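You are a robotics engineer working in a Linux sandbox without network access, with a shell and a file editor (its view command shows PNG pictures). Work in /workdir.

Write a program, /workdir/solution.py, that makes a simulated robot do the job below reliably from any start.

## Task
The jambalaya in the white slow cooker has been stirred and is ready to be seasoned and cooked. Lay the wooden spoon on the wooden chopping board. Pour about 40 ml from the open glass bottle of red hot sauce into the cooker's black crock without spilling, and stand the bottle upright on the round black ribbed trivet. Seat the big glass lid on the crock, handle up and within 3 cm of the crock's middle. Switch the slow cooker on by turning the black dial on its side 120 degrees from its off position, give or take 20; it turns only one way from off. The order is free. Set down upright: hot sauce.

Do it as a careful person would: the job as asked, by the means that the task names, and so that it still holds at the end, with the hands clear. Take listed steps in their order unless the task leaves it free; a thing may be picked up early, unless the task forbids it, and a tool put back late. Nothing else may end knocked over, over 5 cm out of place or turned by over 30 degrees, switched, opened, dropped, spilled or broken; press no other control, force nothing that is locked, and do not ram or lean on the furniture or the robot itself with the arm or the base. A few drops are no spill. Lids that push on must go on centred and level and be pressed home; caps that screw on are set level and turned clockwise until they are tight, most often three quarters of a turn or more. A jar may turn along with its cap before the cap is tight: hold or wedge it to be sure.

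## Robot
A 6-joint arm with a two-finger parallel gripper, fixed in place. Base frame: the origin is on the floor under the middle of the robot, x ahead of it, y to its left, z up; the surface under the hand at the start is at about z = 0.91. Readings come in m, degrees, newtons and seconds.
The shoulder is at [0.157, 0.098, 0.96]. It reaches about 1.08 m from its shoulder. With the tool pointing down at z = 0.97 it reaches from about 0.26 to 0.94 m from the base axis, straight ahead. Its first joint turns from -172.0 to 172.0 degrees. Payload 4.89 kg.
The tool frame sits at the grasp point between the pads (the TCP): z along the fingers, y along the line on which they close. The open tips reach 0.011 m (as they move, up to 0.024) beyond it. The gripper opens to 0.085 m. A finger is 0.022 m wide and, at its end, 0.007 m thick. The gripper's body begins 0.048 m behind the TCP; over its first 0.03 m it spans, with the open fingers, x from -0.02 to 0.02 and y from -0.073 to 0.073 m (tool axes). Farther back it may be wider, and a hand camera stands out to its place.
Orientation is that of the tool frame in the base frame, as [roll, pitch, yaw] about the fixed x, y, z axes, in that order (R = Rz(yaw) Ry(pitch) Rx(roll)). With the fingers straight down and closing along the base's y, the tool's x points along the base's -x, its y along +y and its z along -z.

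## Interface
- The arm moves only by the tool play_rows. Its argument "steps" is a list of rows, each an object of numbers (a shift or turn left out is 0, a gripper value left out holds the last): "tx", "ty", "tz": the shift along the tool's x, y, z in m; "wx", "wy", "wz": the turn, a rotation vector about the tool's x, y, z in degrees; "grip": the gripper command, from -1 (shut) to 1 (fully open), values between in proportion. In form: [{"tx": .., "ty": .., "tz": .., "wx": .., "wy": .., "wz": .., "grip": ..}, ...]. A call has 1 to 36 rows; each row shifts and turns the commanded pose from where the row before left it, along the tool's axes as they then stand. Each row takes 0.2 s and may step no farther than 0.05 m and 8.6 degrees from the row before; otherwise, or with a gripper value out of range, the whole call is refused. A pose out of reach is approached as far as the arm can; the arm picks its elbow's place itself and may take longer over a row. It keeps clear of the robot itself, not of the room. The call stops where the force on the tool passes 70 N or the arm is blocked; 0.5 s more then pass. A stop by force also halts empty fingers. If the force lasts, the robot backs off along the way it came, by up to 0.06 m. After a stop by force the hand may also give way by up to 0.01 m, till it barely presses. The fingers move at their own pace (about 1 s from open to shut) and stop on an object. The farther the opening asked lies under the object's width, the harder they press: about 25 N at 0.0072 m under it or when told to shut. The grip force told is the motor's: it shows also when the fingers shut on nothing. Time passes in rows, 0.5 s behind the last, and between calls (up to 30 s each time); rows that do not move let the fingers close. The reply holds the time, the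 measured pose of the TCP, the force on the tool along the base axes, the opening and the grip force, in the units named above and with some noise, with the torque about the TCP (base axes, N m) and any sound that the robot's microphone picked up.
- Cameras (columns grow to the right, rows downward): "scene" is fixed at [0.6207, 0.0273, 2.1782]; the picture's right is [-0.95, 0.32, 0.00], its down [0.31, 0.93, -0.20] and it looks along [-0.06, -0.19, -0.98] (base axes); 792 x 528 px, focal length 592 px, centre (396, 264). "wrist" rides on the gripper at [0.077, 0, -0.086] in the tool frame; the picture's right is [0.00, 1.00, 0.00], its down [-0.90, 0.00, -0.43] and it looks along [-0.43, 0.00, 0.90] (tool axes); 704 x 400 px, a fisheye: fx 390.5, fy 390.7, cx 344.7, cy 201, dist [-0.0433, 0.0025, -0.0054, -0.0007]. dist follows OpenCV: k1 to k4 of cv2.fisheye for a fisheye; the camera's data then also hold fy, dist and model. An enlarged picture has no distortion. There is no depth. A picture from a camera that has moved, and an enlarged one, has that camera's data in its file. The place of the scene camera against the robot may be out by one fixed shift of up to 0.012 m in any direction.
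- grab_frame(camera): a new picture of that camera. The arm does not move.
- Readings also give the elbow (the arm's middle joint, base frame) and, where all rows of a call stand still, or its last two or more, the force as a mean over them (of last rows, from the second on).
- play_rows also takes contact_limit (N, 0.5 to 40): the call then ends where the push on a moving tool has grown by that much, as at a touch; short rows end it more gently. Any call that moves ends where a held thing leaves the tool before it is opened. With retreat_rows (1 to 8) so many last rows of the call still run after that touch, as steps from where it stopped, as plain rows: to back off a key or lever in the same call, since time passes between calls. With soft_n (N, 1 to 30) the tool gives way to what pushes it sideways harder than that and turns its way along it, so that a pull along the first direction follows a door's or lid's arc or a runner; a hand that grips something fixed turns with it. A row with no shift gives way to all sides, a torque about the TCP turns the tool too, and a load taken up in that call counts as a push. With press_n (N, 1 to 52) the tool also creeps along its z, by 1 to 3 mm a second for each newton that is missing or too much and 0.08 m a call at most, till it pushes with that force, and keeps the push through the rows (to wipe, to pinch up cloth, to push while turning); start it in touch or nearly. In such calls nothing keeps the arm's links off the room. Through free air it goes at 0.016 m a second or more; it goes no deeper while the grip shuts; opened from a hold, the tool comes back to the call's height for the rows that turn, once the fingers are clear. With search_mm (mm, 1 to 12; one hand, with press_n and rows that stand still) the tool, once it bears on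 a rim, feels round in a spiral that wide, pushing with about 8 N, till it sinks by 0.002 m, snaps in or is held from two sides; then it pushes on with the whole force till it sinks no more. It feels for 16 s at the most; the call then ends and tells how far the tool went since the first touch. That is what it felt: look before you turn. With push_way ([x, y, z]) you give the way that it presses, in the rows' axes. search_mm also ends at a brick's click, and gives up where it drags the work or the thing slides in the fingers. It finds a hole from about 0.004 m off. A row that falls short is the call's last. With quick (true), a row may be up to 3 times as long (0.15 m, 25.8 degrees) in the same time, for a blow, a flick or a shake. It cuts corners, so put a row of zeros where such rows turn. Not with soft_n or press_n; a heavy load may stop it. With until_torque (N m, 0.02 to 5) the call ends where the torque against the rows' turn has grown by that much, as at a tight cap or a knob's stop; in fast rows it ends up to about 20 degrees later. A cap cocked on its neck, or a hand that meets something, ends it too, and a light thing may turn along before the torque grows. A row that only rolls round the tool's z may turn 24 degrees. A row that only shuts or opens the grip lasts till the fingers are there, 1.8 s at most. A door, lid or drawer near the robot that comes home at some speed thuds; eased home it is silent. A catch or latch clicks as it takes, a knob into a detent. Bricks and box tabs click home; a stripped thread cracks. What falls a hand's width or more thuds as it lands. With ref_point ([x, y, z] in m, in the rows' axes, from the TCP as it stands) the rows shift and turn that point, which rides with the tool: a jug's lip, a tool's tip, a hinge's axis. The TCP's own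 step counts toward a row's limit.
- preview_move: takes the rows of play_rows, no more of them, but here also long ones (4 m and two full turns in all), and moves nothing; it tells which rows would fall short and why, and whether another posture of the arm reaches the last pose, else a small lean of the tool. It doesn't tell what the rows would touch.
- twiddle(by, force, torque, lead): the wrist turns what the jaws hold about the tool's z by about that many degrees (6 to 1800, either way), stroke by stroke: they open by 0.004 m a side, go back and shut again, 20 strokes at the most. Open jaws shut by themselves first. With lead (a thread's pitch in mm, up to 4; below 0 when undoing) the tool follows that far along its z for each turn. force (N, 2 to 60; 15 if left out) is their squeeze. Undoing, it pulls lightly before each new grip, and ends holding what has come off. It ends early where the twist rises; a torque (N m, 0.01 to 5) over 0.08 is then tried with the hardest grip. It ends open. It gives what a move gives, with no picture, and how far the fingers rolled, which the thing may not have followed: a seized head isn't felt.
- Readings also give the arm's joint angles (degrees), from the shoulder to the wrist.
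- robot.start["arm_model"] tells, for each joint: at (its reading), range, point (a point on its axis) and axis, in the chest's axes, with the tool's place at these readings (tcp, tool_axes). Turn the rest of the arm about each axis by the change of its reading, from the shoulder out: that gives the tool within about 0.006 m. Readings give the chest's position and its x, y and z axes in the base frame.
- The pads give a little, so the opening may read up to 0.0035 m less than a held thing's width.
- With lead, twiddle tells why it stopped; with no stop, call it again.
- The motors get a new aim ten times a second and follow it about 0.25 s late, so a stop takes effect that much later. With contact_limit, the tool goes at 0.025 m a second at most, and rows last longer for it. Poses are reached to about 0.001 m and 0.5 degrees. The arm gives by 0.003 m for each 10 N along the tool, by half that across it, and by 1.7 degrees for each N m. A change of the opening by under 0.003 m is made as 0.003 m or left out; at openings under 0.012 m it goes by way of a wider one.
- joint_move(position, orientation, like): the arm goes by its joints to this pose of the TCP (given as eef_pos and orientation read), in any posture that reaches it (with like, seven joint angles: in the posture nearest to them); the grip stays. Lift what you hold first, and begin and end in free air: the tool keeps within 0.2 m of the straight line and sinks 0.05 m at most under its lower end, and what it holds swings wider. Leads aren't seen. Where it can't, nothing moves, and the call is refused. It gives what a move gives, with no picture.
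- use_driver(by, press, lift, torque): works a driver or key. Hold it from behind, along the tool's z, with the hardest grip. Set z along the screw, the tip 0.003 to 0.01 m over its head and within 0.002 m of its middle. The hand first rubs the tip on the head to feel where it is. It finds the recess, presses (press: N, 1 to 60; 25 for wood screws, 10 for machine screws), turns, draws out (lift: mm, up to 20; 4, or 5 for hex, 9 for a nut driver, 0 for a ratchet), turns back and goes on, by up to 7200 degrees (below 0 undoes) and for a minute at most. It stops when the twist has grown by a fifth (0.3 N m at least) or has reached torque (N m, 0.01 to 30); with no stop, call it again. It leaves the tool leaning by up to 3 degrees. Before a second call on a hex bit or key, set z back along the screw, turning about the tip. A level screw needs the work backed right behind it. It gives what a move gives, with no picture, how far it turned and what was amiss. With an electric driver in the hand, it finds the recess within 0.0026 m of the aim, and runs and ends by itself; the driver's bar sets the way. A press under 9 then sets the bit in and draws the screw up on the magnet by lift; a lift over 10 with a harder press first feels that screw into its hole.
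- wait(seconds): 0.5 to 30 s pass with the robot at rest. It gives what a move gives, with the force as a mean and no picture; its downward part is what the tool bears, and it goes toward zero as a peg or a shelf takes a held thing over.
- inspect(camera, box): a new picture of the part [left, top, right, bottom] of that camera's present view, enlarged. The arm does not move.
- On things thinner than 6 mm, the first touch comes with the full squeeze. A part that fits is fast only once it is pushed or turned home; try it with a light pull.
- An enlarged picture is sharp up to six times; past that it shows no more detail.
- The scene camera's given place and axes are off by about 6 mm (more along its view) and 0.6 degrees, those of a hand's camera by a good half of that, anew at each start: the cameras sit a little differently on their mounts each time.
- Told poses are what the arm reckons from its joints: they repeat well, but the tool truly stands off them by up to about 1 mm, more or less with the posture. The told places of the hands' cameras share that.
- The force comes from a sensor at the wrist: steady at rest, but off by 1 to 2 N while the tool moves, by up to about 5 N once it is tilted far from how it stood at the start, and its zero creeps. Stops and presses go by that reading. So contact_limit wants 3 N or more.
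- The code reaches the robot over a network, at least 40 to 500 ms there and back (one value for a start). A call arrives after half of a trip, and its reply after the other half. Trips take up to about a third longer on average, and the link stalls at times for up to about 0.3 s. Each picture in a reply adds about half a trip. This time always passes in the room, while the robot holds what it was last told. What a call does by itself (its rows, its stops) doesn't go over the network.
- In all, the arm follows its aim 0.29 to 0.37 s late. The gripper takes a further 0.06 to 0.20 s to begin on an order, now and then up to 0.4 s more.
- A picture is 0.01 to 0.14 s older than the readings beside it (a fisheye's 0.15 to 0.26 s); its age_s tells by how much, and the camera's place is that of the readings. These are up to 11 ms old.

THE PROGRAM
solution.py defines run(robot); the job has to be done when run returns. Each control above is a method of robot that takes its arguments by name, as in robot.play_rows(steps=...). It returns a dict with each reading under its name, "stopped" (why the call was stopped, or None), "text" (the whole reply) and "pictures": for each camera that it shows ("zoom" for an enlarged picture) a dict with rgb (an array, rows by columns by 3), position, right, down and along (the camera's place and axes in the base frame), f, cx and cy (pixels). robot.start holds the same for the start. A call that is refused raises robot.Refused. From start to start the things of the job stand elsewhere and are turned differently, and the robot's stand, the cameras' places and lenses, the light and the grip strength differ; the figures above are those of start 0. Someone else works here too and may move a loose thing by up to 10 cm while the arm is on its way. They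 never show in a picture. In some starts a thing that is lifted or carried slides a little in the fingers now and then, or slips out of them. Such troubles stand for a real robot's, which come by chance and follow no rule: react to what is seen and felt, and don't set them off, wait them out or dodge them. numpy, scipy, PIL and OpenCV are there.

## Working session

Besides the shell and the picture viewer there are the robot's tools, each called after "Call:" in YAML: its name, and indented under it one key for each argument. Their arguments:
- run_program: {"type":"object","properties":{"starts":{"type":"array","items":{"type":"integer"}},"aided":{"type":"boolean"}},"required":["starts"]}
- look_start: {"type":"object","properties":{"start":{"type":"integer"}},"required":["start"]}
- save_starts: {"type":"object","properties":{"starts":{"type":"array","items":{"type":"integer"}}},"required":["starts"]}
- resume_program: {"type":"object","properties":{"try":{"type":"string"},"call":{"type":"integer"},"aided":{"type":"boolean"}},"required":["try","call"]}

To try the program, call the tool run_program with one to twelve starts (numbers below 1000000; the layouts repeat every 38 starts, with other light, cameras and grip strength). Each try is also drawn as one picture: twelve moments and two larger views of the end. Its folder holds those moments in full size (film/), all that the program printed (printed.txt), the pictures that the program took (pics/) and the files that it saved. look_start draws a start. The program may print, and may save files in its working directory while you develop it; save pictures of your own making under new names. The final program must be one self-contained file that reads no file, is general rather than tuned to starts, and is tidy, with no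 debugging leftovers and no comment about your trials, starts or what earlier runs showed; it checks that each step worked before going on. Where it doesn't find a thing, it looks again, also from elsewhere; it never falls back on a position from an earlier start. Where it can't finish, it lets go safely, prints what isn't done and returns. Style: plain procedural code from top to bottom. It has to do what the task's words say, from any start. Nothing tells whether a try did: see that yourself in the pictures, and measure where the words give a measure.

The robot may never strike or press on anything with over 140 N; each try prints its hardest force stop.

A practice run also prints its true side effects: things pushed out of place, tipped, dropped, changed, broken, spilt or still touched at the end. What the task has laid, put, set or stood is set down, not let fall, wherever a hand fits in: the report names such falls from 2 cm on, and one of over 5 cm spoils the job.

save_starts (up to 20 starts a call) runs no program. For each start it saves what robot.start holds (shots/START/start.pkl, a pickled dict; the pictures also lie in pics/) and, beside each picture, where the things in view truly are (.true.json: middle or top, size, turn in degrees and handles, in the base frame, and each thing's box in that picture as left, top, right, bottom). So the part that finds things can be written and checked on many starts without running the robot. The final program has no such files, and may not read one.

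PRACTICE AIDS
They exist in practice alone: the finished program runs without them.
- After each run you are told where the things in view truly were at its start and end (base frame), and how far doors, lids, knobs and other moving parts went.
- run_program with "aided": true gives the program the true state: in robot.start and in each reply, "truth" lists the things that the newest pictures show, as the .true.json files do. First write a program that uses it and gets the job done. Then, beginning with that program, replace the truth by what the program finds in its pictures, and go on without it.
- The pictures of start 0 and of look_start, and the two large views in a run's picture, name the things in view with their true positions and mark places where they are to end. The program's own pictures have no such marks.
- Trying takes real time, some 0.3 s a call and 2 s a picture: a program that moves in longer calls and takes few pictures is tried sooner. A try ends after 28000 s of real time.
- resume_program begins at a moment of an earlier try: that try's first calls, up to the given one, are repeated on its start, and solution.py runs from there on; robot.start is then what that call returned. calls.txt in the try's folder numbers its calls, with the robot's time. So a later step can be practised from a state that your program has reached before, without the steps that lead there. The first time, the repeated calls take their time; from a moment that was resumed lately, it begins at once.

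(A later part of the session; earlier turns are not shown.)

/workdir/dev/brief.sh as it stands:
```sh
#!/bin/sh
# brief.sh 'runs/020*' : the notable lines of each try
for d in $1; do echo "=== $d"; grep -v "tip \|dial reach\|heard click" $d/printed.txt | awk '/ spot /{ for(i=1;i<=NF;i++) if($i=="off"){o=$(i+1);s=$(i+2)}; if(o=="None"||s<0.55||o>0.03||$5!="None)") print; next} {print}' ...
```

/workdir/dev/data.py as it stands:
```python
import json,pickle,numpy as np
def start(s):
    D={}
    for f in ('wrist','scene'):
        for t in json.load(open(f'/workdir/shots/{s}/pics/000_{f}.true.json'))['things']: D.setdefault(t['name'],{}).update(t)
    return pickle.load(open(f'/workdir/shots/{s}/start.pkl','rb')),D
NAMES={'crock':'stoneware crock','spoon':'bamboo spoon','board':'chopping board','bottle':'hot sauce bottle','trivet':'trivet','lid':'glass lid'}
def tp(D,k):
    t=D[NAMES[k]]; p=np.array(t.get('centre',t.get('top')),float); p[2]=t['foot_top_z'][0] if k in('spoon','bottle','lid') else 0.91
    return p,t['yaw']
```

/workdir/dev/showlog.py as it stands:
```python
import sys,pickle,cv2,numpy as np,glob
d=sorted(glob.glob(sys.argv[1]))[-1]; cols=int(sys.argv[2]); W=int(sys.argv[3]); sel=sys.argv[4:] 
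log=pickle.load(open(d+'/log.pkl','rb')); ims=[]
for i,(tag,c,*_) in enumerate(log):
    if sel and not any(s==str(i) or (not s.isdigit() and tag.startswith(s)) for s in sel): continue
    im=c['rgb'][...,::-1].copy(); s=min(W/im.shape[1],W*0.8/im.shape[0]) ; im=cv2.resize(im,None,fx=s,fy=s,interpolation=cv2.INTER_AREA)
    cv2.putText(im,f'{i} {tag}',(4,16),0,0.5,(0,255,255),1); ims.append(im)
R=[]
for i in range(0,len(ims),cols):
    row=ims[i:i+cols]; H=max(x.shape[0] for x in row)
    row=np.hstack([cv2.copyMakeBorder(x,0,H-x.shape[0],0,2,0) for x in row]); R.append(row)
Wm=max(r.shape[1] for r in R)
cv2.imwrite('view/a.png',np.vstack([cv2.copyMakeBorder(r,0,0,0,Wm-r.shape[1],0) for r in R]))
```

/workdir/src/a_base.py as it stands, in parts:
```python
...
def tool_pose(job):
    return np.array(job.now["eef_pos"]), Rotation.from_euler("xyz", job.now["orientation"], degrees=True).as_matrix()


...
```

Call:
run_program:
  starts: [20,26,27,28,29,30]
  aided: true

```text
start 20: the program ran to its end; ended at 383 s after 180 calls; force stops 0; side effects: none; picture: runs/021_start20/film.png
truly, at the start (base frame, m): bamboo spoon middle [0.78, -0.25, 1.113], turned 165.0 degrees; chopping board top [0.5, -0.64, 0.92], turned -93.0 degrees; hot sauce bottle middle [0.484, -0.384, 1.001], turned 56.0 degrees; stoneware crock middle [0.8, -0.25, 1.043], turned 161.0 degrees; trivet top [0.44, -0.098, 0.928], turned 168.0 degrees; glass lid middle [0.457, 0.239, 0.949], turned -15.0 degrees; crock rim top [0.8, -0.25, 1.097], turned -90.0 degrees; heat dial middle [0.843, -0.124, 0.978], turned to 0.0 degrees (shut 0.0, open 180.0); trivet middle [0.44, -0.098, 0.919], turned 168.0 degrees
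truly, at the end (base frame, m): bamboo spoon middle [0.506, -0.642, 0.925], turned 90.0 degrees; chopping board top [0.5, -0.64, 0.92], turned -93.0 degrees; hot sauce bottle middle [0.433, -0.102, 1.019], turned 91.0 degrees; stoneware crock middle [0.8, -0.25, 1.043], turned 161.0 degrees; trivet top [0.44, -0.098, 0.928], turned 168.0 degrees; glass lid middle [0.804, -0.249, 1.136], turned -18.0 degrees; heat dial middle [0.843, -0.124, 0.978], turned to 120.6 degrees (shut 0.0, open 180.0); slow cooker middle [0.8, -0.25, 0.998], turned 161.0 degrees
truly, parts that move: heat dial turns from 0 (shut) to 180 (open) degrees: 0 at the start, 0 to 121.8 on the way, 120.6 at the end; kitchen timer's dial turns from 0 (shut) to 355 (open) degrees: 0 at the start, 0 to 0 on the way, 0 at the end; top island drawer unit drawer slides from 0 (shut) to 475 (open) mm: 0 at the start, 0 to 0 on the way, 0 at the end; second island drawer unit drawer slides from 0 (shut) to 475 (open) mm: 0 at the start, 0 to 0 on the way, 0 at the end
101 spot trivet (hold None) off 0.014 0.71 0.69 0.18 seen 1.00 err along 0.5 side 2.4
104 spot crock (hold None) off 0.001 0.78 0.78 0.77 seen 0.98 err along -0.3 side 1.4 yaw -2.8
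107 spot lid (hold None) off 0.019 0.43 0.21 0.19 seen 1.00 err along -5.2 side 8.2
   handle 148 true 165.0
110 spot lid (hold None) off 0.006 0.58 0.17 0.17 seen 0.92 err along -4.7 side 1.2
   !! call 111 t=242.9 play_rows approach<take<cover lid MOVED [0.457 0.239 0.949] -> [0.484 0.234 0.949] yaw -15.0 -15.0 tilt 0 held False False tcp [0.42  0.264 1.086] [0.429 0.257 1.054] dist 0.144 0.111
   !! call 112 t=244.2 wait still_there<approach<take<cover lid MOVED [0.484 0.234 0.949] -> [0.517 0.229 0.949] yaw -15.0 -15.0 tilt 0 held False False tcp [0.429 0.257 1.054] [0.429 0.257 1.055] dist 0.121 0.122
114 spot lid (hold None) off 0.064 0.43 0.24 0.21 seen 0.98 err along -2.7 side 6.9
the lid is no longer where it was
120 spot crock (hold None) off 0.0 0.78 0.78 0.78 seen 0.99 err along -0.7 side 1.6 yaw 0.5
123 spot lid (hold None) off 0.003 0.44 0.23 0.19 seen 1.00 err along -5.6 side 5.5
   handle 158 true 165.0
126 spot lid (hold None) off 0.001 0.49 0.23 0.18 seen 0.92 err along -4.4 side 6.2
130 spot lid (hold None) off 0.004 0.46 0.23 0.19 seen 0.92 err along -2.4 side 2.3
133 spot lid (hold None) off 0.007 0.41 0.21 0.20 seen 0.92 err along -0.8 side 0.7
   !! call 135 t=284.4 play_rows set_opening<take<cover lid MOVED [0.517 0.229 0.949] -> [0.52  0.235 0.949] yaw -15.0 -22.0 tilt 0 held False False tcp [0.516 0.236 0.976] [0.516 0.236 0.977] dist 0.028 0.029
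137 took lid width 0.0123 force 37.6 mount [ 0.713 -3.513 -5.656] 0.67
   !! call 137 t=296.4 travel<put<cover lid SLID in hand [ 0.002 -0.     0.005] tilt 1 foot [1.177, 1.258]
   .. call 139 lower<put<cover tcp [ 0.801 -0.249  1.169] stopped in row 17: the force on the tool changed by as much as was ask [-0.7, 0.0, -5.4] 0.0123
142 spot crock (hold lid) off 0.017 0.44 0.41 0.23 seen 0.34 err along -17.2 side 0.8 yaw 49.0
145 put t= 311.9
148 spot crock (hold None) off 0.002 0.65 0.64 0.28 seen 0.98 err along 1.7 side 1.1 yaw -2.6
148 spot lid (hold None) off 0.006 0.99 0.18 0.14 seen 1.00 err along 2.1 side 0.7
151 spot crock (hold None) off 0.001 0.66 0.65 0.27 seen 0.98 err along 1.2 side 1.7 yaw -1.5
      dial reach (30, 0)
   pointer -6.0 true 0.0
      dial reach (35, 10)
   .. call 165 heard click
   .. call 173 heard click
      dial reach (35, 10)
   pointer 122.0 true 120.6
Done. 44 ml were poured.

start 26: the program ran to its end; ended at 367 s after 177 calls; force stops 0; side effects: none; picture: runs/021_start26/film.png
truly, at the start (base frame, m): bamboo spoon middle [0.73, -0.2, 1.113], turned 165.0 degrees; chopping board top [0.45, -0.59, 0.92], turned -93.0 degrees; hot sauce bottle middle [0.472, -0.329, 1.001], turned -174.0 degrees; stoneware crock middle [0.75, -0.2, 1.043], turned 161.0 degrees; trivet top [0.412, -0.17, 0.928], turned 94.0 degrees; glass lid middle [0.4, 0.156, 0.949], turned 104.0 degrees; crock rim top [0.75, -0.2, 1.097], turned -90.0 degrees; heat dial middle [0.793, -0.074, 0.978], turned to 0.0 degrees (shut 0.0, open 180.0); trivet middle [0.412, -0.17, 0.919], turned 94.0 degrees
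truly, at the end (base frame, m): bamboo spoon middle [0.455, -0.59, 0.925], turned 89.0 degrees; chopping board top [0.45, -0.59, 0.92], turned -93.0 degrees; hot sauce bottle middle [0.415, -0.166, 1.019], turned -160.0 degrees; stoneware crock middle [0.75, -0.2, 1.043], turned 161.0 degrees; trivet top [0.412, -0.17, 0.928], turned 94.0 degrees; glass lid middle [0.75, -0.2, 1.136], turned -16.0 degrees; crock rim top [0.75, -0.2, 1.097], turned -90.0 degrees; heat dial middle [0.794, -0.074, 0.978], turned to 120.6 degrees (shut 0.0, open 180.0); slow cooker middle [0.75, -0.2, 0.998], turned 161.0 degrees
truly, parts that move: heat dial turns from 0 (shut) to 180 (open) degrees: 0 at the start, 0 to 121.3 on the way, 120.6 at the end; kitchen timer's dial turns from 0 (shut) to 355 (open) degrees: 0 at the start, 0 to 0 on the way, 0 at the end; top island drawer unit drawer slides from 0 (shut) to 475 (open) mm: 0 at the start, 0 to 0 on the way, 0 at the end; second island drawer unit drawer slides from 0 (shut) to 475 (open) mm: 0 at the start, 0 to 0 on the way, 0 at the end
 0.24 seen 1.00 err along 0.1 side -0.3
63 spot bottle (hold None) off 0.0 0.90 0.25 0.24 seen 0.89 err along 0.1 side 0.1
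66 spot bottle (hold None) off 0.001 0.82 0.43 0.25 seen 0.75 err along -1.1 side 0.4
70 took bottle width 0.0444 force 36.9 mount [-0.897 -0.9   -6.9  ] 0.71
73 spot crock (hold bottle) off 0.01 0.63 0.59 0.57 seen 0.96 err along 10.0 side -1.1 yaw 1.5
      tip 63.5
78 sauce 133.9 tilt 63.6 true tilt 64
      tip 60.0
82 sauce 134.1 tilt 60.2 true tilt 60
      tip 84.7
      tip 71.7
88 sauce 113.1 tilt 71.6 true tilt 72
      tip 86.3
      tip 75.6
94 sauce 97.3 tilt 75.1 true tilt 75
      tip 86.6
      tip 76.2
100 sauce 94.6 tilt 76.5 true tilt 77
      tip 0.0
104 spot trivet (hold bottle) off 0.021 0.74 0.72 0.14 seen 1.00 err along 5.6 side -0.4
   .. call 105 lower<put<season tcp [ 0.411 -0.169  1.014] stopped in row 17: the force on the tool changed by as much as was ask [-3.0, -0.3, -0.1] 0.0444
108 spot trivet (hold bottle) off 0.008 0.59 0.58 0.12 seen 0.50 err along 13.3 side 0.5
111 put t= 236.7
114 spot bottle (hold None) off 0.002 0.67 0.12 0.00 seen 1.00 err along -2.2 side -1.3
114 spot trivet (hold None) off 0.012 0.69 0.68 0.21 seen 1.00 err along 1.3 side -0.8
117 spot crock (hold None) off 0.001 0.79 0.79 0.79 seen 0.98 err along 1.8 side -0.7 yaw -1.5
120 spot lid (hold None) off 0.026 0.69 0.45 0.15 seen 1.00 err along -2.5 side -0.6
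   handle 106 true 104.0
123 spot lid (hold None) off 0.005 0.71 0.14 0.14 seen 0.91 err along 1.4 side 1.6
127 spot lid (hold None) off 0.001 0.71 0.18 0.17 seen 0.90 err along 2.9 side 1.7
130 spot lid (hold None) off 0.002 0.70 0.20 0.18 seen 0.89 err along 3.7 side 1.2
134 took lid width 0.0123 force 37.6 mount [-0.897 -0.9   -6.9  ] 0.71
   .. call 136 lower<put<cover tcp [ 0.751 -0.2    1.166] stopped in row 17: the force on the tool changed by as much as was ask [-1.5, 0.6, -2.8] 0.0123
139 spot crock (hold lid) off 0.024 0.43 0.43 0.25 seen 0.35 err along -21.5 side 6.1 yaw 49.0
142 put t= 299.8
145 spot crock (hold None) off 0.001 0.70 0.70 0.70 seen 0.97 err along 2.7 side -1.1 yaw -3.0
145 spot lid (hold None) off 0.003 0.99 0.17 0.12 seen 1.00 err along 4.9 side -0.9
148 spot crock (hold None) off 0.001 0.70 0.70 0.70 seen 0.98 err along 2.1 side -0.6 yaw -2.0
      dial reach (30, -10)
   pointer -6.0 true 0.0
      dial reach (35, 0)
   .. call 162 heard click
   .. call 170 heard click
      dial reach (35, 0)
   pointer 122.0 true 120.6
Done. 39 ml were poured.

start 27: the program ran to its end; ended at 313 s after 151 calls; force stops 0; side effects: none; picture: runs/021_start27/film.png
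truly, at the start (base frame, m): bamboo spoon middle [0.73, -0.3, 1.113], turned 165.0 degrees; chopping board top [0.45, -0.69, 0.92], turned -93.0 degrees; hot sauce bottle middle [0.426, -0.433, 1.001], turned -128.0 degrees; stoneware crock middle [0.75, -0.3, 1.043], turned 161.0 degrees; trivet top [0.407, -0.263, 0.928], turned -78.0 degrees; glass lid middle [0.416, 0.22, 0.949], turned 91.0 degrees; crock rim top [0.75, -0.3, 1.097], turned -90.0 degrees; heat dial middle [0.793, -0.174, 0.978], turned to 0.0 degrees (shut 0.0, open 180.0); trivet middle [0.407, -0.263, 0.919], turned -78.0 degrees
truly, at the end (base frame, m): bamboo spoon middle [0.453, -0.694, 0.925], turned 90.0 degrees; chopping board top [0.45, -0.69, 0.92], turned -93.0 degrees; hot sauce bottle middle [0.411, -0.258, 1.019], turned -114.0 degrees; stoneware crock middle [0.749, -0.3, 1.043], turned 161.0 degrees; trivet top [0.407, -0.263, 0.928], turned -78.0 degrees; glass lid middle [0.747, -0.298, 1.136], turned -23.0 degrees; crock rim top [0.749, -0.3, 1.097], turned -90.0 degrees; heat dial middle [0.792, -0.173, 0.978], turned to 119.3 degrees (shut 0.0, open 180.0); slow cooker middle [0.749, -0.3, 0.998], turned 161.0 degrees
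truly, parts that move: heat dial turns from 0 (shut) to 180 (open) degrees: 0 at the start, 0 to 119.3 on the way, 119.3 at the end; kitchen timer's dial turns from 0 (shut) to 355 (open) degrees: 0 at the start, 0 to 0 on the way, 0 at the end; top island drawer unit drawer slides from 0 (shut) to 475 (open) mm: 0 at the start, 0 to 0 on the way, 0 at the end; second island drawer unit drawer slides from 0 (shut) to 475 (open) mm: 0 at the start, 0 to 0 on the way, 0 at the end
 0.08 seen 1.00 err along -2.6 side 0.6
38 spot bottle (hold None) off 0.001 0.64 0.30 0.29 seen 1.00 err along -1.8 side 1.1
42 spot bottle (hold None) off 0.0 0.66 0.32 0.14 seen 1.00 err along -2.1 side 1.3
45 spot bottle (hold None) off 0.001 0.55 0.30 0.15 seen 0.85 err along -1.6 side 0.4
49 took bottle width 0.0449 force 27.8 mount [-0.12   1.892  0.975] 0.62
52 spot crock (hold bottle) off 0.002 0.67 0.67 0.61 seen 0.90 err along -1.9 side -0.5 yaw -5.3
      tip 63.5
57 sauce 102.0 tilt 63.5 true tilt 64
      tip 73.2
61 sauce 102.9 tilt 73.2 true tilt 73
      tip 87.8
      tip 78.4
67 sauce 80.3 tilt 78.5 true tilt 79
      tip 89.3
      tip 81.0
73 sauce 65.2 tilt 81.4 true tilt 81
      tip 0.0
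78 spot trivet (hold bottle) off 0.012 0.70 0.69 0.68 seen 1.00 err along 5.2 side 2.5
   .. call 79 lower<put<season tcp [ 0.405 -0.261  1.012] stopped in row 17: the force on the tool changed by as much as was ask [-0.4, 0.4, 2.6] 0.0444
82 spot trivet (hold bottle) off 0.012 0.53 0.27 0.22 seen 0.54 err along 17.1 side 3.8
85 put t= 182.8
88 spot bottle (hold None) off 0.003 0.80 0.03 0.03 seen 1.00 err along -3.2 side 1.5
88 spot trivet (hold None) off 0.017 0.73 0.20 0.18 seen 1.00 err along 0.8 side 1.2
91 spot crock (hold None) off 0.002 0.77 0.77 0.77 seen 0.99 err along -1.0 side 0.8 yaw -4.0
94 spot lid (hold None) off 0.008 0.64 0.29 0.18 seen 1.00 err along -3.4 side 0.1
   handle 100 true 91.0
97 spot lid (hold None) off 0.008 0.72 0.27 0.18 seen 0.93 err along 4.9 side 1.8
101 spot lid (hold None) off 0.001 0.73 0.29 0.19 seen 0.91 err along 3.6 side 2.4
104 spot lid (hold None) off 0.001 0.68 0.27 0.21 seen 0.91 err along 3.9 side 2.9
108 took lid width 0.0124 force 27.9 mount [0.456 0.536 0.82 ] 0.72
   .. call 110 lower<put<cover tcp [ 0.751 -0.3    1.167] stopped in row 17: the force on the tool changed by as much as was ask [3.2, -1.0, -3.4] 0.0124
113 spot crock (hold lid) off 0.006 0.45 0.41 0.36 seen 0.33 err along 2.8 side 5.5 yaw 8.2
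116 put t= 244.4
119 spot crock (hold None) off 0.001 0.72 0.71 0.23 seen 0.99 err along -0.8 side -0.6 yaw 6.4
119 spot lid (hold None) off 0.001 0.97 0.20 0.11 seen 1.00 err along 2.8 side -0.1
122 spot crock (hold None) off 0.0 0.71 0.71 0.71 seen 0.99 err along -1.0 side -0.5 yaw 6.2
      dial reach (25, -10)
   pointer -2.0 true 0.0
      dial reach (25, -10)
   .. call 136 heard click
   .. call 144 heard click
      dial reach (25, -10)
   pointer 120.0 true 119.3
Done. 38 ml were poured.

start 28: the program ran to its end; ended at 372 s after 178 calls; force stops 0; side effects: none; picture: runs/021_start28/film.png
truly, at the start (base frame, m): bamboo spoon middle [0.73, -0.25, 1.113], turned 165.0 degrees; chopping board top [0.45, -0.64, 0.92], turned -93.0 degrees; hot sauce bottle middle [0.343, -0.409, 1.001], turned -84.0 degrees; stoneware crock middle [0.75, -0.25, 1.043], turned 161.0 degrees; trivet top [0.387, -0.22, 0.928], turned 70.0 degrees; glass lid middle [0.47, 0.057, 0.949], turned 0.0 degrees; crock rim top [0.75, -0.25, 1.097], turned -90.0 degrees
truly, at the end (base frame, m): bamboo spoon middle [0.454, -0.642, 0.925], turned 90.0 degrees; chopping board top [0.45, -0.64, 0.92], turned -93.0 degrees; hot sauce bottle middle [0.382, -0.222, 1.019], turned -80.0 degrees; stoneware crock middle [0.749, -0.25, 1.043], turned 161.0 degrees; trivet top [0.387, -0.22, 0.928], turned 70.0 degrees; glass lid middle [0.751, -0.251, 1.136], turned -19.0 degrees; crock rim top [0.749, -0.25, 1.097], turned -90.0 degrees; slow cooker middle [0.749, -0.25, 0.998], turned 161.0 degrees
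truly, parts that move: top island drawer unit drawer slides from 0 (shut) to 475 (open) mm: 0 at the start, 0 to 0 on the way, 0 at the end; kitchen timer's dial turns from 0 (shut) to 355 (open) degrees: 0 at the start, 0 to 0 on the way, 0 at the end; second island drawer unit drawer slides from 0 (shut) to 475 (open) mm: 0 at the start, 0 to 0 on the way, 0 at the end; heat dial turns from 0 (shut) to 180 (open) degrees: 0 at the start, 0 to 120.1 on the way, 120.1 at the end
    tip 63.5
57 sauce 137.2 tilt 63.1 true tilt 63
      tip 60.0
61 sauce 136.9 tilt 60.3 true tilt 60
      tip 84.4
      tip 70.7
67 sauce 120.1 tilt 70.6 true tilt 70
      tip 66.4
71 sauce 119.0 tilt 66.4 true tilt 66
      tip 86.3
      tip 75.6
77 sauce 102.2 tilt 75.6 true tilt 75
      tip 73.1
81 sauce 101.8 tilt 73.2 true tilt 73
      tip 86.7
      tip 76.4
87 sauce 104.5 tilt 76.4 true tilt 76
      tip 72.5
91 sauce 101.6 tilt 72.8 true tilt 73
      tip 87.1
      tip 77.1
97 sauce 101.1 tilt 76.9 true tilt 77
      tip 73.4
101 sauce 96.7 tilt 73.6 true tilt 73
      tip 0.0
105 spot trivet (hold bottle) off 0.008 0.66 0.66 0.15 seen 1.00 err along -0.6 side 0.7
   .. call 106 lower<put<season tcp [ 0.381 -0.221  1.013] stopped in row 18: the force on the tool changed by as much as was ask [-0.5, -1.9, -0.9] 0.0444
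109 spot trivet (hold bottle) off 0.018 0.55 0.41 0.15 seen 0.49 err along 16.7 side 3.0
112 put t= 236.9
115 spot bottle (hold None) off 0.004 0.59 0.06 0.01 seen 1.00 err along 0.4 side -1.0
115 spot trivet (hold None) off 0.015 0.61 0.20 0.17 seen 1.00 err along 1.8 side -0.0
118 spot crock (hold None) off 0.0 0.77 0.77 0.76 seen 0.99 err along 0.2 side -1.3 yaw 1.7
121 spot lid (hold None) off 0.016 0.63 0.44 0.17 seen 1.00 err along 6.3 side 2.9
   handle 176 true 0.0
124 spot lid (hold None) off 0.007 0.63 0.21 0.16 seen 0.91 err along -4.0 side 0.2
128 spot lid (hold None) off 0.003 0.58 0.20 0.16 seen 0.91 err along -2.3 side 3.4
131 spot lid (hold None) off 0.004 0.57 0.22 0.20 seen 0.91 err along -2.2 side 3.7
135 took lid width 0.0127 force 34.0 mount [-5.505 -2.164  3.815] 0.67
   !! call 135 t=287.0 travel<put<cover lid SLID in hand [0.003 0.    0.004] tilt 0 foot [1.141, 1.22]
   .. call 137 lower<put<cover tcp [ 0.75  -0.252  1.192] stopped in row 11: the force on the tool changed by as much as was ask [-0.2, -1.0, -4.0] 0.0125
140 spot crock (hold lid) off 0.031 0.49 0.46 0.29 seen 0.29 err along 31.6 side -2.7 yaw 89.4
143 put t= 299.3
146 spot crock (hold None) off 0.001 0.64 0.64 0.63 seen 0.99 err along 1.0 side -1.5 yaw 5.4
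146 spot lid (hold None) off 0.007 0.97 0.18 0.13 seen 1.00 err along 4.4 side -0.4
149 spot crock (hold None) off 0.0 0.64 0.64 0.64 seen 0.99 err along 0.9 side -1.7 yaw 6.2
      dial reach (25, -10)
   pointer 0.0 true 0.0
      dial reach (30, -10)
   .. call 163 heard click
   .. call 172 heard click
      dial reach (30, -10)
   pointer 120.0 true 120.1
Done. 40 ml were poured.

start 29: the program ran to its end; ended at 322 s after 150 calls; force stops 0; side effects: none; picture: runs/021_start29/film.png
truly, at the start (base frame, m): bamboo spoon middle [0.73, -0.2, 1.113], turned 165.0 degrees; chopping board top [0.45, -0.59, 0.92], turned -93.0 degrees; hot sauce bottle middle [0.326, -0.323, 1.001], turned -141.0 degrees; stoneware crock middle [0.75, -0.2, 1.043], turned 161.0 degrees; trivet top [0.423, -0.055, 0.928], turned -5.0 degrees; glass lid middle [0.394, 0.193, 0.949], turned 88.0 degrees; crock rim top [0.75, -0.2, 1.097], turned -90.0 degrees; heat dial middle [0.794, -0.074, 0.978], turned to 0.0 degrees (shut 0.0, open 180.0); trivet middle [0.423, -0.055, 0.919], turned -5.0 degrees
truly, at the end (base frame, m): bamboo spoon middle [0.453, -0.596, 0.925], turned 91.0 degrees; chopping board top [0.45, -0.59, 0.92], turned -93.0 degrees; hot sauce bottle middle [0.427, -0.054, 1.019], turned -129.0 degrees; stoneware crock middle [0.751, -0.2, 1.043], turned 160.0 degrees; trivet top [0.423, -0.055, 0.928], turned -5.0 degrees; glass lid middle [0.752, -0.202, 1.136], turned -16.0 degrees; crock rim top [0.751, -0.2, 1.097], turned -91.0 degrees; heat dial middle [0.795, -0.074, 0.978], turned to 120.0 degrees (shut 0.0, open 180.0); slow cooker middle [0.751, -0.2, 0.998], turned 160.0 degrees
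truly, parts that move: heat dial turns from 0 (shut) to 180 (open) degrees: 0 at the start, 0 to 120 on the way, 120 at the end; top island drawer unit drawer slides from 0 (shut) to 475 (open) mm: 0 at the start, 0 to 0 on the way, 0 at the end; kitchen timer's dial turns from 0 (shut) to 355 (open) degrees: 0 at the start, 0 to 0 on the way, 0 at the end; second island drawer unit drawer slides from 0 (shut) to 475 (open) mm: 0 at the start, 0 to 0 on the way, 0 at the end
seen 1.00 err along -0.9 side -1.6
38 spot bottle (hold None) off 0.001 0.89 0.27 0.25 seen 1.00 err along -0.9 side -0.5
42 spot bottle (hold None) off 0.001 0.90 0.27 0.23 seen 1.00 err along -1.8 side -0.4
45 spot bottle (hold None) off 0.002 0.82 0.21 0.18 seen 0.85 err along -2.8 side -0.5
49 took bottle width 0.0456 force 38.5 mount [ 0.918 -1.323 -2.9  ] 0.65
52 spot crock (hold bottle) off 0.008 0.62 0.57 0.55 seen 0.93 err along 7.1 side -2.9 yaw 4.7
      tip 63.5
57 sauce 96.7 tilt 63.0 true tilt 63
      tip 74.4
61 sauce 98.7 tilt 74.7 true tilt 75
      tip 88.2
      tip 79.1
67 sauce 72.4 tilt 79.2 true tilt 79
      tip 89.4
      tip 81.2
73 sauce 60.9 tilt 81.3 true tilt 81
      tip 0.0
77 spot trivet (hold bottle) off 0.008 0.75 0.74 0.74 seen 1.00 err along 2.2 side -2.6
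   .. call 78 lower<put<season tcp [ 0.423 -0.058  1.011] stopped in row 18: the force on the tool changed by as much as was ask [0.0, -4.8, 1.3] 0.0456
81 spot trivet (hold bottle) off 0.012 0.52 0.51 0.17 seen 0.51 err along 13.5 side 1.4
84 put t= 186.9
87 spot bottle (hold None) off 0.002 0.82 0.04 0.02 seen 1.00 err along -2.4 side -0.6
87 spot trivet (hold None) off 0.012 0.70 0.20 0.16 seen 1.00 err along 1.1 side -2.0
90 spot crock (hold None) off 0.0 0.77 0.77 0.77 seen 0.99 err along 2.1 side -1.7 yaw -1.8
93 spot lid (hold None) off 0.009 0.65 0.19 0.15 seen 1.00 err along 2.8 side -0.3
   handle 86 true 88.0
96 spot lid (hold None) off 0.002 0.70 0.17 0.14 seen 0.92 err along 0.5 side 0.7
100 spot lid (hold None) off 0.003 0.69 0.19 0.17 seen 0.92 err along 3.3 side 1.4
103 spot lid (hold None) off 0.004 0.67 0.22 0.19 seen 0.92 err along 4.1 side 1.5
107 took lid width 0.0125 force 38.7 mount [ 0.521 -0.532 -4.183] 0.70
   .. call 109 lower<put<cover tcp [ 0.753 -0.202  1.163] stopped in row 18: the force on the tool changed by as much as was ask [-0.6, -0.5, -1.5] 0.0125
112 spot crock (hold lid) off 0.008 0.44 0.41 0.27 seen 0.45 err along 5.0 side 6.0 yaw -44.3
115 put t= 249.9
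118 spot crock (hold None) off 0.002 0.64 0.64 0.63 seen 0.99 err along 4.2 side -1.8 yaw -1.5
118 spot lid (hold None) off 0.005 0.98 0.20 0.18 seen 1.00 err along 4.7 side -0.6
121 spot crock (hold None) off 0.001 0.63 0.63 0.63 seen 0.99 err along 4.5 side -2.9 yaw -2.7
      dial reach (30, -10)
   pointer -6.0 true 0.0
      dial reach (35, 0)
   .. call 135 heard click
   .. call 143 heard click
      dial reach (35, 0)
   pointer 122.0 true 120.0
Done. 38 ml were poured.

start 30: the program ran to its end; ended at 327 s after 162 calls; force stops 0; side effects: none; picture: runs/021_start30/film.png
truly, at the start (base frame, m): bamboo spoon middle [0.73, -0.3, 1.113], turned 165.0 degrees; chopping board top [0.45, -0.69, 0.92], turned -93.0 degrees; hot sauce bottle middle [0.363, -0.445, 1.001], turned -27.0 degrees; stoneware crock middle [0.75, -0.3, 1.043], turned 161.0 degrees; trivet top [0.45, -0.26, 0.928], turned -90.0 degrees; glass lid middle [0.39, -0.022, 0.949], turned -1.0 degrees; crock rim top [0.75, -0.3, 1.097], turned -90.0 degrees; heat dial middle [0.793, -0.174, 0.978], turned to 0.0 degrees (shut 0.0, open 180.0)
truly, at the end (base frame, m): bamboo spoon middle [0.453, -0.692, 0.925], turned 91.0 degrees; chopping board top [0.45, -0.69, 0.92], turned -93.0 degrees; hot sauce bottle middle [0.454, -0.257, 1.019], turned -23.0 degrees; stoneware crock middle [0.749, -0.3, 1.043], turned 162.0 degrees; glass lid middle [0.752, -0.302, 1.136], turned -22.0 degrees; crock rim top [0.749, -0.3, 1.097], turned -89.0 degrees; heat dial middle [0.791, -0.173, 0.978], turned to 119.8 degrees (shut 0.0, open 180.0); slow cooker middle [0.749, -0.3, 0.998], turned 162.0 degrees; trivet middle [0.45, -0.26, 0.919], turned -90.0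 degrees
truly, parts that move: heat dial turns from 0 (shut) to 180 (open) degrees: 0 at the start, 0 to 119.8 on the way, 119.8 at the end; kitchen timer's dial turns from 0 (shut) to 355 (open) degrees: 0 at the start, 0 to 0 on the way, 0 at the end; top island drawer unit drawer slides from 0 (shut) to 475 (open) mm: 0 at the start, 0 to 0 on the way, 0 at the end; second island drawer unit drawer slides from 0 (shut) to 475 (open) mm: 0 at the start, 0 to 0 on the way, 0 at the end
one) off 0.001 0.66 0.35 0.18 seen 1.00 err along -0.6 side 0.0
45 spot bottle (hold None) off 0.002 0.51 0.27 0.13 seen 0.81 err along -1.9 side 0.6
49 took bottle width 0.0449 force 27.1 mount [-3.863  0.203  3.075] 0.66
52 spot crock (hold bottle) off 0.003 0.68 0.68 0.60 seen 0.92 err along 3.7 side -0.6 yaw -8.1
      tip 63.5
57 sauce 94.0 tilt 63.2 true tilt 63
      tip 75.0
61 sauce 93.2 tilt 75.3 true tilt 75
      tip 88.7
      tip 80.1
67 sauce 64.5 tilt 80.1 true tilt 80
      tip 89.7
      tip 81.8
73 sauce 57.1 tilt 81.9 true tilt 82
      tip 90.1
      tip 82.3
79 sauce 57.2 tilt 82.7 true tilt 83
      tip 90.5
      tip 82.9
85 sauce 48.0 tilt 82.8 true tilt 83
      tip 0.0
89 spot trivet (hold bottle) off 0.028 0.73 0.72 0.70 seen 1.00 err along 4.6 side 0.6
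   .. call 90 lower<put<season tcp [ 0.449 -0.26   1.012] stopped in row 18: the force on the tool changed by as much as was ask [0.3, -2.6, -7.9] 0.0449
93 spot trivet (hold bottle) off 0.014 0.55 0.20 0.17 seen 0.49 err along 18.0 side -0.8
96 put t= 202.5
99 spot bottle (hold None) off 0.001 0.64 0.07 0.00 seen 1.00 err along -1.4 side -0.3
99 spot trivet (hold None) off 0.016 0.73 0.24 0.19 seen 1.00 err along 2.5 side 1.1
102 spot crock (hold None) off 0.001 0.77 0.77 0.77 seen 0.99 err along 1.0 side -0.9 yaw 4.0
105 spot lid (hold None) off 0.027 0.54 0.42 0.30 seen 1.00 err along 1.3 side -2.4
   handle 176 true 179.0
108 spot lid (hold None) off 0.004 0.68 0.17 0.14 seen 0.91 err along -2.0 side -0.0
112 spot lid (hold None) off 0.002 0.63 0.23 0.16 seen 0.92 err along -0.1 side 0.7
115 spot lid (hold None) off 0.002 0.62 0.26 0.18 seen 0.91 err along -0.1 side 1.5
119 took lid width 0.0125 force 27.8 mount [-3.863  0.203  3.075] 0.66
   .. call 121 lower<put<cover tcp [ 0.752 -0.302  1.163] stopped in row 17: the force on the tool changed by as much as was ask [-1.2, -0.8, -4.9] 0.0125
124 spot crock (hold lid) off 0.024 0.41 0.41 0.23 seen 0.36 err along -22.5 side 0.3 yaw 36.7
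127 put t= 260.9
130 spot crock (hold None) off 0.001 0.70 0.69 0.69 seen 0.99 err along 2.2 side -1.0 yaw 6.9
130 spot lid (hold None) off 0.005 0.96 0.14 0.12 seen 1.00 err along 3.4 side -1.2
133 spot crock (hold None) off 0.0 0.69 0.69 0.69 seen 0.99 err along 2.3 side -1.2 yaw 2.3
      dial reach (25, -10)
   pointer -4.0 true 0.0
      dial reach (25, -10)
   .. call 147 heard click
   .. call 156 heard click
      dial reach (25, -10)
   pointer 120.0 true 119.8
Done. 45 ml were poured.
```

```bash
cd /workdir && dev/brief.sh 'runs/021_start2[068]' | grep -v sauce; cat dev/t_level.py; python - <<'E'
import pickle,numpy as np
calls=pickle.load(open('runs/021_start28/calls.pkl','rb'))
for n,w,now,T in calls[133:145]:
    l=T['lid']; print(n,w,now['eef_pos'],now['orientation'],now['ft_force'],now.get('moment'),now['opening'],'|',l['centre'],l.get('tilt'),l['foot_top_z'],l['yaw'])
E
python dev/showlog.py 'runs/021_start28' 2 700 still_there_+lid
```

```text
=== runs/021_start20
24 took spoon width 0.0255 force 37.9 mount [ 1.1   -3.282 -5.71 ] 0.65
   .. call 25 lower<put<lay_spoon tcp [ 0.505 -0.628  0.945] stopped in row 17: the force on the tool changed by as much as was ask [0.3, 0.0, 0.6] 0.0253
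29 put t= 66.1
49 took bottle width 0.0451 force 37.0 mount [ 1.1   -3.282 -5.71 ] 0.65
52 spot crock (hold bottle) off 0.001 0.72 0.72 0.61 seen 0.96 err along -0.5 side 1.8 yaw -2.4
91 spot trivet (hold bottle) off 0.012 0.73 0.72 0.19 seen 1.00 err along 4.3 side 2.4
   .. call 92 lower<put<season tcp [ 0.438 -0.098  1.015] stopped in row 17: the force on the tool changed by as much as was ask [2.1, -1.6, -1.5] 0.0444
95 spot trivet (hold bottle) off 0.01 0.52 0.13 0.13 seen 0.50 err along 14.0 side 1.3
   !! call 95 t=214.1 play_rows set_opening<let_go<put<season bottle MOVED [ 0.444 -0.091  1.021] -> [ 0.433 -0.102  1.02 ] yaw 91.0 91.0 tilt 0 held True False tcp [ 0.438 -0.098  1.015] [ 0.438 -0.0
98 put t= 217.9
107 spot lid (hold None) off 0.019 0.43 0.21 0.19 seen 1.00 err along -5.2 side 8.2
   handle 148 true 165.0
   !! call 111 t=242.9 play_rows approach<take<cover lid MOVED [0.457 0.239 0.949] -> [0.484 0.234 0.949] yaw -15.0 -15.0 tilt 0 held False False tcp [0.42  0.264 1.086] [0.429 0.257 1.054] dist 0.144
   !! call 112 t=244.2 wait still_there<approach<take<cover lid MOVED [0.484 0.234 0.949] -> [0.517 0.229 0.949] yaw -15.0 -15.0 tilt 0 held False False tcp [0.429 0.257 1.054] [0.429 0.257 1.055] dis
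114 spot lid (hold None) off 0.064 0.43 0.24 0.21 seen 0.98 err along -2.7 side 6.9
the lid is no longer where it was
123 spot lid (hold None) off 0.003 0.44 0.23 0.19 seen 1.00 err along -5.6 side 5.5
   handle 158 true 165.0
126 spot lid (hold None) off 0.001 0.49 0.23 0.18 seen 0.92 err along -4.4 side 6.2
130 spot lid (hold None) off 0.004 0.46 0.23 0.19 seen 0.92 err along -2.4 side 2.3
133 spot lid (hold None) off 0.007 0.41 0.21 0.20 seen 0.92 err along -0.8 side 0.7
   !! call 135 t=284.4 play_rows set_opening<take<cover lid MOVED [0.517 0.229 0.949] -> [0.52  0.235 0.949] yaw -15.0 -22.0 tilt 0 held False False tcp [0.516 0.236 0.976] [0.516 0.236 0.977] dist 0.
137 took lid width 0.0123 force 37.6 mount [ 0.713 -3.513 -5.656] 0.67
   !! call 137 t=296.4 travel<put<cover lid SLID in hand [ 0.002 -0.     0.005] tilt 1 foot [1.177, 1.258]
   .. call 139 lower<put<cover tcp [ 0.801 -0.249  1.169] stopped in row 17: the force on the tool changed by as much as was ask [-0.7, 0.0, -5.4] 0.0123
142 spot crock (hold lid) off 0.017 0.44 0.41 0.23 seen 0.34 err along -17.2 side 0.8 yaw 49.0
145 put t= 311.9
   pointer -6.0 true 0.0
   pointer 122.0 true 120.6
Done. 44 ml were poured.
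=== runs/021_start26
7 spot board (hold None) off 0.044 0.65 0.35 0.34 seen 0.87 err along 8.2 side 0.6 yaw 3.0
24 took spoon width 0.0255 force 38.0 mount [-0.897 -0.9   -6.9  ] 0.71
   .. call 25 lower<put<lay_spoon tcp [ 0.455 -0.577  0.945] stopped in row 16: the force on the tool changed by as much as was ask [0.2, -0.2, 0.8] 0.0253
29 put t= 65.9
   .. call 48 take<season tcp [ 0.467 -0.332  1.045] stopped in row 10: the held thing left the tool; the commanded pose is [-3.5, 1.1, -1.4] 0.0255
the bottle slipped
   .. call 49 lower<put_back tcp [ 0.467 -0.332  1.045] stopped in row 2: the force on the tool changed by as much as was aske [-3.9, 1.6, 0.0] 0.0253
   !! call 50 t=101.7 play_rows set_opening<let_go<put_back bottle MOVED [ 0.463 -0.334  1.003] -> [ 0.478 -0.328  1.002] yaw -174.0 -173.0 tilt 0 held True False tcp [ 0.467 -0.332  1.045] [ 0.467 -0
70 took bottle width 0.0444 force 36.9 mount [-0.897 -0.9   -6.9  ] 0.71
73 spot crock (hold bottle) off 0.01 0.63 0.59 0.57 seen 0.96 err along 10.0 side -1.1 yaw 1.5
104 spot trivet (hold bottle) off 0.021 0.74 0.72 0.14 seen 1.00 err along 5.6 side -0.4
   .. call 105 lower<put<season tcp [ 0.411 -0.169  1.014] stopped in row 17: the force on the tool changed by as much as was ask [-3.0, -0.3, -0.1] 0.0444
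108 spot trivet (hold bottle) off 0.008 0.59 0.58 0.12 seen 0.50 err along 13.3 side 0.5
111 put t= 236.7
   handle 106 true 104.0
134 took lid width 0.0123 force 37.6 mount [-0.897 -0.9   -6.9  ] 0.71
   .. call 136 lower<put<cover tcp [ 0.751 -0.2    1.166] stopped in row 17: the force on the tool changed by as much as was ask [-1.5, 0.6, -2.8] 0.0123
139 spot crock (hold lid) off 0.024 0.43 0.43 0.25 seen 0.35 err along -21.5 side 6.1 yaw 49.0
142 put t= 299.8
   pointer -6.0 true 0.0
   pointer 122.0 true 120.6
Done. 39 ml were poured.
=== runs/021_start28
24 took spoon width 0.0256 force 34.1 mount [-4.418 -1.465  3.989] 0.65
   .. call 25 lower<put<lay_spoon tcp [ 0.453 -0.626  0.944] stopped in row 17: the force on the tool changed by as much as was ask [0.9, -0.3, 0.0] 0.0256
29 put t= 65.0
49 took bottle width 0.0456 force 32.8 mount [-4.418 -1.465  3.989] 0.65
52 spot crock (hold bottle) off 0.009 0.62 0.58 0.55 seen 0.94 err along 7.4 side 2.1 yaw 0.6
105 spot trivet (hold bottle) off 0.008 0.66 0.66 0.15 seen 1.00 err along -0.6 side 0.7
   .. call 106 lower<put<season tcp [ 0.381 -0.221  1.013] stopped in row 18: the force on the tool changed by as much as was ask [-0.5, -1.9, -0.9] 0.0444
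109 spot trivet (hold bottle) off 0.018 0.55 0.41 0.15 seen 0.49 err along 16.7 side 3.0
112 put t= 236.9
   handle 176 true 0.0
135 took lid width 0.0127 force 34.0 mount [-5.505 -2.164  3.815] 0.67
   !! call 135 t=287.0 travel<put<cover lid SLID in hand [0.003 0.    0.004] tilt 0 foot [1.141, 1.22]
   .. call 137 lower<put<cover tcp [ 0.75  -0.252  1.192] stopped in row 11: the force on the tool changed by as much as was ask [-0.2, -1.0, -4.0] 0.0125
140 spot crock (hold lid) off 0.031 0.49 0.46 0.29 seen 0.29 err along 31.6 side -2.7 yaw 89.4
143 put t= 299.3
   pointer 0.0 true 0.0
   pointer 120.0 true 120.1
Done. 40 ml were poured.
from lib import *
ims=[]
hs=np.linspace(0.004,0.183,1800); cum=np.cumsum(np.pi*np.interp(hs,*BOTTLE_BORE.T)**2)*(hs[1]-hs[0])*1e6
last=None
for n,c,T,job,TT in logs(sys.argv[1],['spot_bottle','find_bottle']):
    c={**c,"position":c["position"]+tool_pose(job)[1]@job.mount}; p=T['bottle'][0]
    f=search(prep(job,c),'bottle',p,0.03)[0]; p=f.place
    a=angle_of(c['position']-p); az=np.linspace(-80,80,200); vs=np.linspace(145,45,400); h=np.interp(vs,cum,hs)
    pts=p+np.interp(h,*BOTTLE_BORE.T)[:,None,None]*heading(a+az)[None]+h[:,None,None]*UP
    uv=project(c,pts).astype(np.float32); im=cv2.remap(c['rgb'][...,::-1].copy(),uv[...,0],uv[...,1],cv2.INTER_CUBIC)
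    im=np.clip(im*1.4,0,255).astype(np.uint8)
    for v in range(50,145,10): y=int((145-v)*4); cv2.line(im,(90,y),(110,y),(0,255,0)); cv2.putText(im,str(v),(112,y+4),0,0.4,(0,255,0))
    cv2.putText(im,n.split('start')[1][:12],(2,14),0,0.5,(0,255,255),1); ims.append(im)
sheet(ims,7)
133 play_rows set_opening<take<cover [0.4659, 0.0572, 0.9761] [179.7, 19.9, 175.9] [-1.5, -0.6, 0.2] [-0.02, -0.05, 0.14] 0.0125 | [0.47, 0.057, 0.949] 0 [0.91, 0.988] -4.0
134 play_rows take<cover [0.4659, 0.0571, 1.0562] [179.7, 19.9, 175.8] [-0.4, -1.4, -7.0] [0.22, -0.16, 0.06] 0.0127 | [0.47, 0.057, 1.005] 0 [0.966, 1.045] -4.0
135 play_rows travel<put<cover [0.7508, -0.2513, 1.2364] [180.0, 19.8, 160.1] [0.0, -1.3, -5.8] [0.16, -0.07, 0.08] 0.0125 | [0.753, -0.252, 1.18] 0 [1.141, 1.22] -20.0
136 play_rows travel<put<cover [0.7502, -0.251, 1.2228] [180.0, 19.8, 160.1] [-0.1, -0.9, -7.2] [0.12, -0.1, 0.07] 0.0125 | [0.752, -0.251, 1.167] 0 [1.127, 1.206] -20.0
137 play_rows lower<put<cover [0.7498, -0.2516, 1.1924] [180.0, 19.9, 160.1] [-0.2, -1.0, -4.0] [0.09, -0.19, 0.07] 0.0125 | [0.752, -0.252, 1.136] 0 [1.097, 1.176] -20.0
138 wait still_there<put<cover [0.7498, -0.2516, 1.1925] [180.0, 19.9, 160.1] [-0.4, -1.2, -4.5] [0.08, -0.19, 0.06] 0.0125 | [0.752, -0.252, 1.136] 0 [1.097, 1.176] -20.0
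139 grab_frame still_there<put<cover [0.7498, -0.2516, 1.1925] [180.0, 19.9, 160.1] [-0.4, -1.2, -4.5] [0.08, -0.19, 0.06] 0.0125 | [0.752, -0.252, 1.136] 0 [1.097, 1.176] -20.0
140 play_rows set_opening<let_go<put<cover [0.7498, -0.2516, 1.1921] [-180.0, 20.0, 160.1] [-0.1, -0.6, -0.3] [0.08, -0.06, 0.04] 0.0552 | [0.752, -0.252, 1.136] 0 [1.097, 1.176] -20.0
141 play_rows let_go<put<cover [0.721, -0.241, 1.2768] [-180.0, 20.0, 160.1] [-0.1, -1.1, -1.4] [0.14, -0.11, 0.05] 0.0552 | [0.752, -0.252, 1.136] 0 [1.097, 1.176] -20.0
142 play_rows set_opening<let_go<put<cover [0.7211, -0.2408, 1.2768] [-180.0, 20.0, 160.1] [-0.1, -1.4, -1.8] [0.18, -0.12, 0.07] 0.0853 | [0.752, -0.252, 1.136] 0 [1.097, 1.176] -20.0
143 play_rows travel<find<together<cover [0.6239, -0.2062, 1.3344] [179.9, 12.7, 159.7] [0.3, -0.1, -0.7] [0.01, 0.0, 0.01] 0.0853 | [0.752, -0.252, 1.136] 0 [1.097, 1.176] -20.0
144 wait find<together<cover [0.6239, -0.2061, 1.3346] [179.9, 12.6, 159.7] [0.5, -0.5, -1.1] [0.06, 0.01, 0.03] 0.0853 | [0.752, -0.252, 1.136] 0 [1.097, 1.176] -20.0
```

View /workdir/view/a.png

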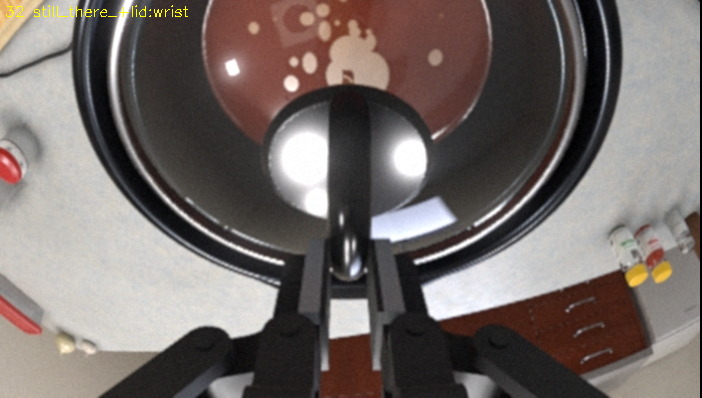

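```bash
cd /workdir/dev && cat > t_tilt.py <<'E'
from lib import *
for d in sorted(sum([glob.glob('/workdir/'+g) for g in sys.argv[1].split(',')],[])):
    calls=pickle.load(open(d+'/calls.pkl','rb')); out=[]; prev=None
    for n,w,now,T in calls:
        if 'season' not in w or now['gripper_force']<5 or 'bottle' not in T: continue
        tool=tool_pose(SimpleNamespace(now=now)); b=T['bottle']; rel=tool[1].T@(np.array(b['centre'])-tool[0])*1e3
        if prev is None or np.linalg.norm(rel-prev)>2.5 or 'lower' in w: out.append(f"{n}:{w.split()[1].split('<')[0]} {rel.round().astype(int)} t{b.get('tilt')}"); prev=rel
    print(d.split('/')[-1],' | '.join(out))
E
python t_tilt.py 'runs/016*,runs/019*,runs/020*,runs/021*'; cd ..;  python dev/showlog.py 'runs/021_start20' 3 520 still_there_+bottle find_trivet find_crock+bottle sauce_left
```

```text
016_start10 87:set_opening [-7  0 -4] t0 | 89:travel [-5  1 -5] t26 | 115:travel [-2  0 -3] t25 | 118:travel [ 2  0 -2] t8 | 119:lower [ 1  1 -2] t8
016_start4 116:set_opening [-12   0   3] t0 | 157:lower [-12   0   3] t0
016_start6 135:set_opening [-9  0 -1] t0 | 166:lower [-8  0 -3] t0
016_start7 113:set_opening [-13   0   4] t0 | 114:take [-2  0 10] t0 | 175:tip [ 2  0 10] t5 | 181:lower [ 3  1 10] t5
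016_start8 123:set_opening [-5  0 -7] t0 | 154:lower [-4  0 -8] t0
016_start9 119:set_opening [-5  0 -8] t0 | 144:lower [-5  0 -9] t0
019_start11 48:set_opening [-11   0   1] t0 | 66:tip [-8  0  1] t85 | 89:travel [-5  0  2] t28 | 96:lower [-5  0  2] t2
019_start12 48:set_opening [-9  0 -2] t0 | 50:travel [-4 -1 -1] t28 | 53:travel [-4  0  3] t2 | 62:tip [-5 -1 -1] t88 | 76:find [-5  0  2] t32 | 82:lower [-4  0  1] t2
019_start13 48:set_opening [-11   0   3] t0 | 92:lower [-11   0   2] t0
019_start14 48:set_opening [-10  -2   1] t0 | 71:travel [-9  0  3] t26 | 75:tip [-6  0  3] t64 | 89:tip [-3 -1  0] t78 | 109:tip [ 1 -1  0] t5 | 113:travel [ 7 -2  2] t7 | 117:lower [ 7 -1  2] t7
019_start15 64:set_opening [-9  0  0] t0 | 100:lower [-10   0   0] t0
019_start16 47:set_opening [-9  0  0] t0 | 49:travel [-5  0  1] t28 | 83:travel [1 0 4] t5 | 87:lower [1 0 4] t6
020_start15 47:set_opening [-9 -1  0] t0 | 84:lower [-10   0   0] t0
020_start19 47:set_opening [-11   0   1] t0 | 92:lower [-10   0   1] t0
020_start20 81:set_opening [-10   0   1] t0 | 82:take [46  0 20] t2 | 102:set_opening [-11   0   1] t0 | 119:gauge [-8  0  2] t77 | 137:lower [-10   0   2] t3
020_start21 47:set_opening [-11   1   1] t0 | 78:lower [-12   0   1] t0
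020_start23 47:set_opening [-9  0 -2] t0 | 86:travel [-8  0  2] t32 | 90:lower [-8  0  1] t2
020_start24 47:set_opening [-10   0   0] t0 | 57:tip [-5  0  0] t86 | 87:tip [-5  0  3] t1 | 92:lower [-4  0  5] t4
020_start25 47:set_opening [-8  0  0] t0 | 78:lower [-9 -1  0] t0
020_start35 47:set_opening [-11   0   3] t0 | 74:lower [-12   0   3] t0
021_start20 47:set_opening [-11   1   1] t0 | 77:tip [-10   0   3] t78 | 92:lower [-10   0   5] t10
021_start26 47:set_opening [-11   0  -1] t0 | 48:take [38  1 17] t10 | 68:set_opening [-9  0  1] t0 | 73:travel [-7  0  1] t0 | 105:lower [-7  0  1] t0
021_start27 47:set_opening [-10   0   2] t0 | 79:lower [-10   0   2] t0
021_start28 47:set_opening [-10  -1   1] t0 | 49:travel [-10   0  -1] t30 | 105:travel [-10   0   2] t5 | 106:lower [-9  0  2] t4
021_start29 47:set_opening [-10   1   0] t0 | 78:lower [-10   0   1] t0
021_start30 47:set_opening [-10   0   0] t0 | 90:lower [-10   0   1] t0
```

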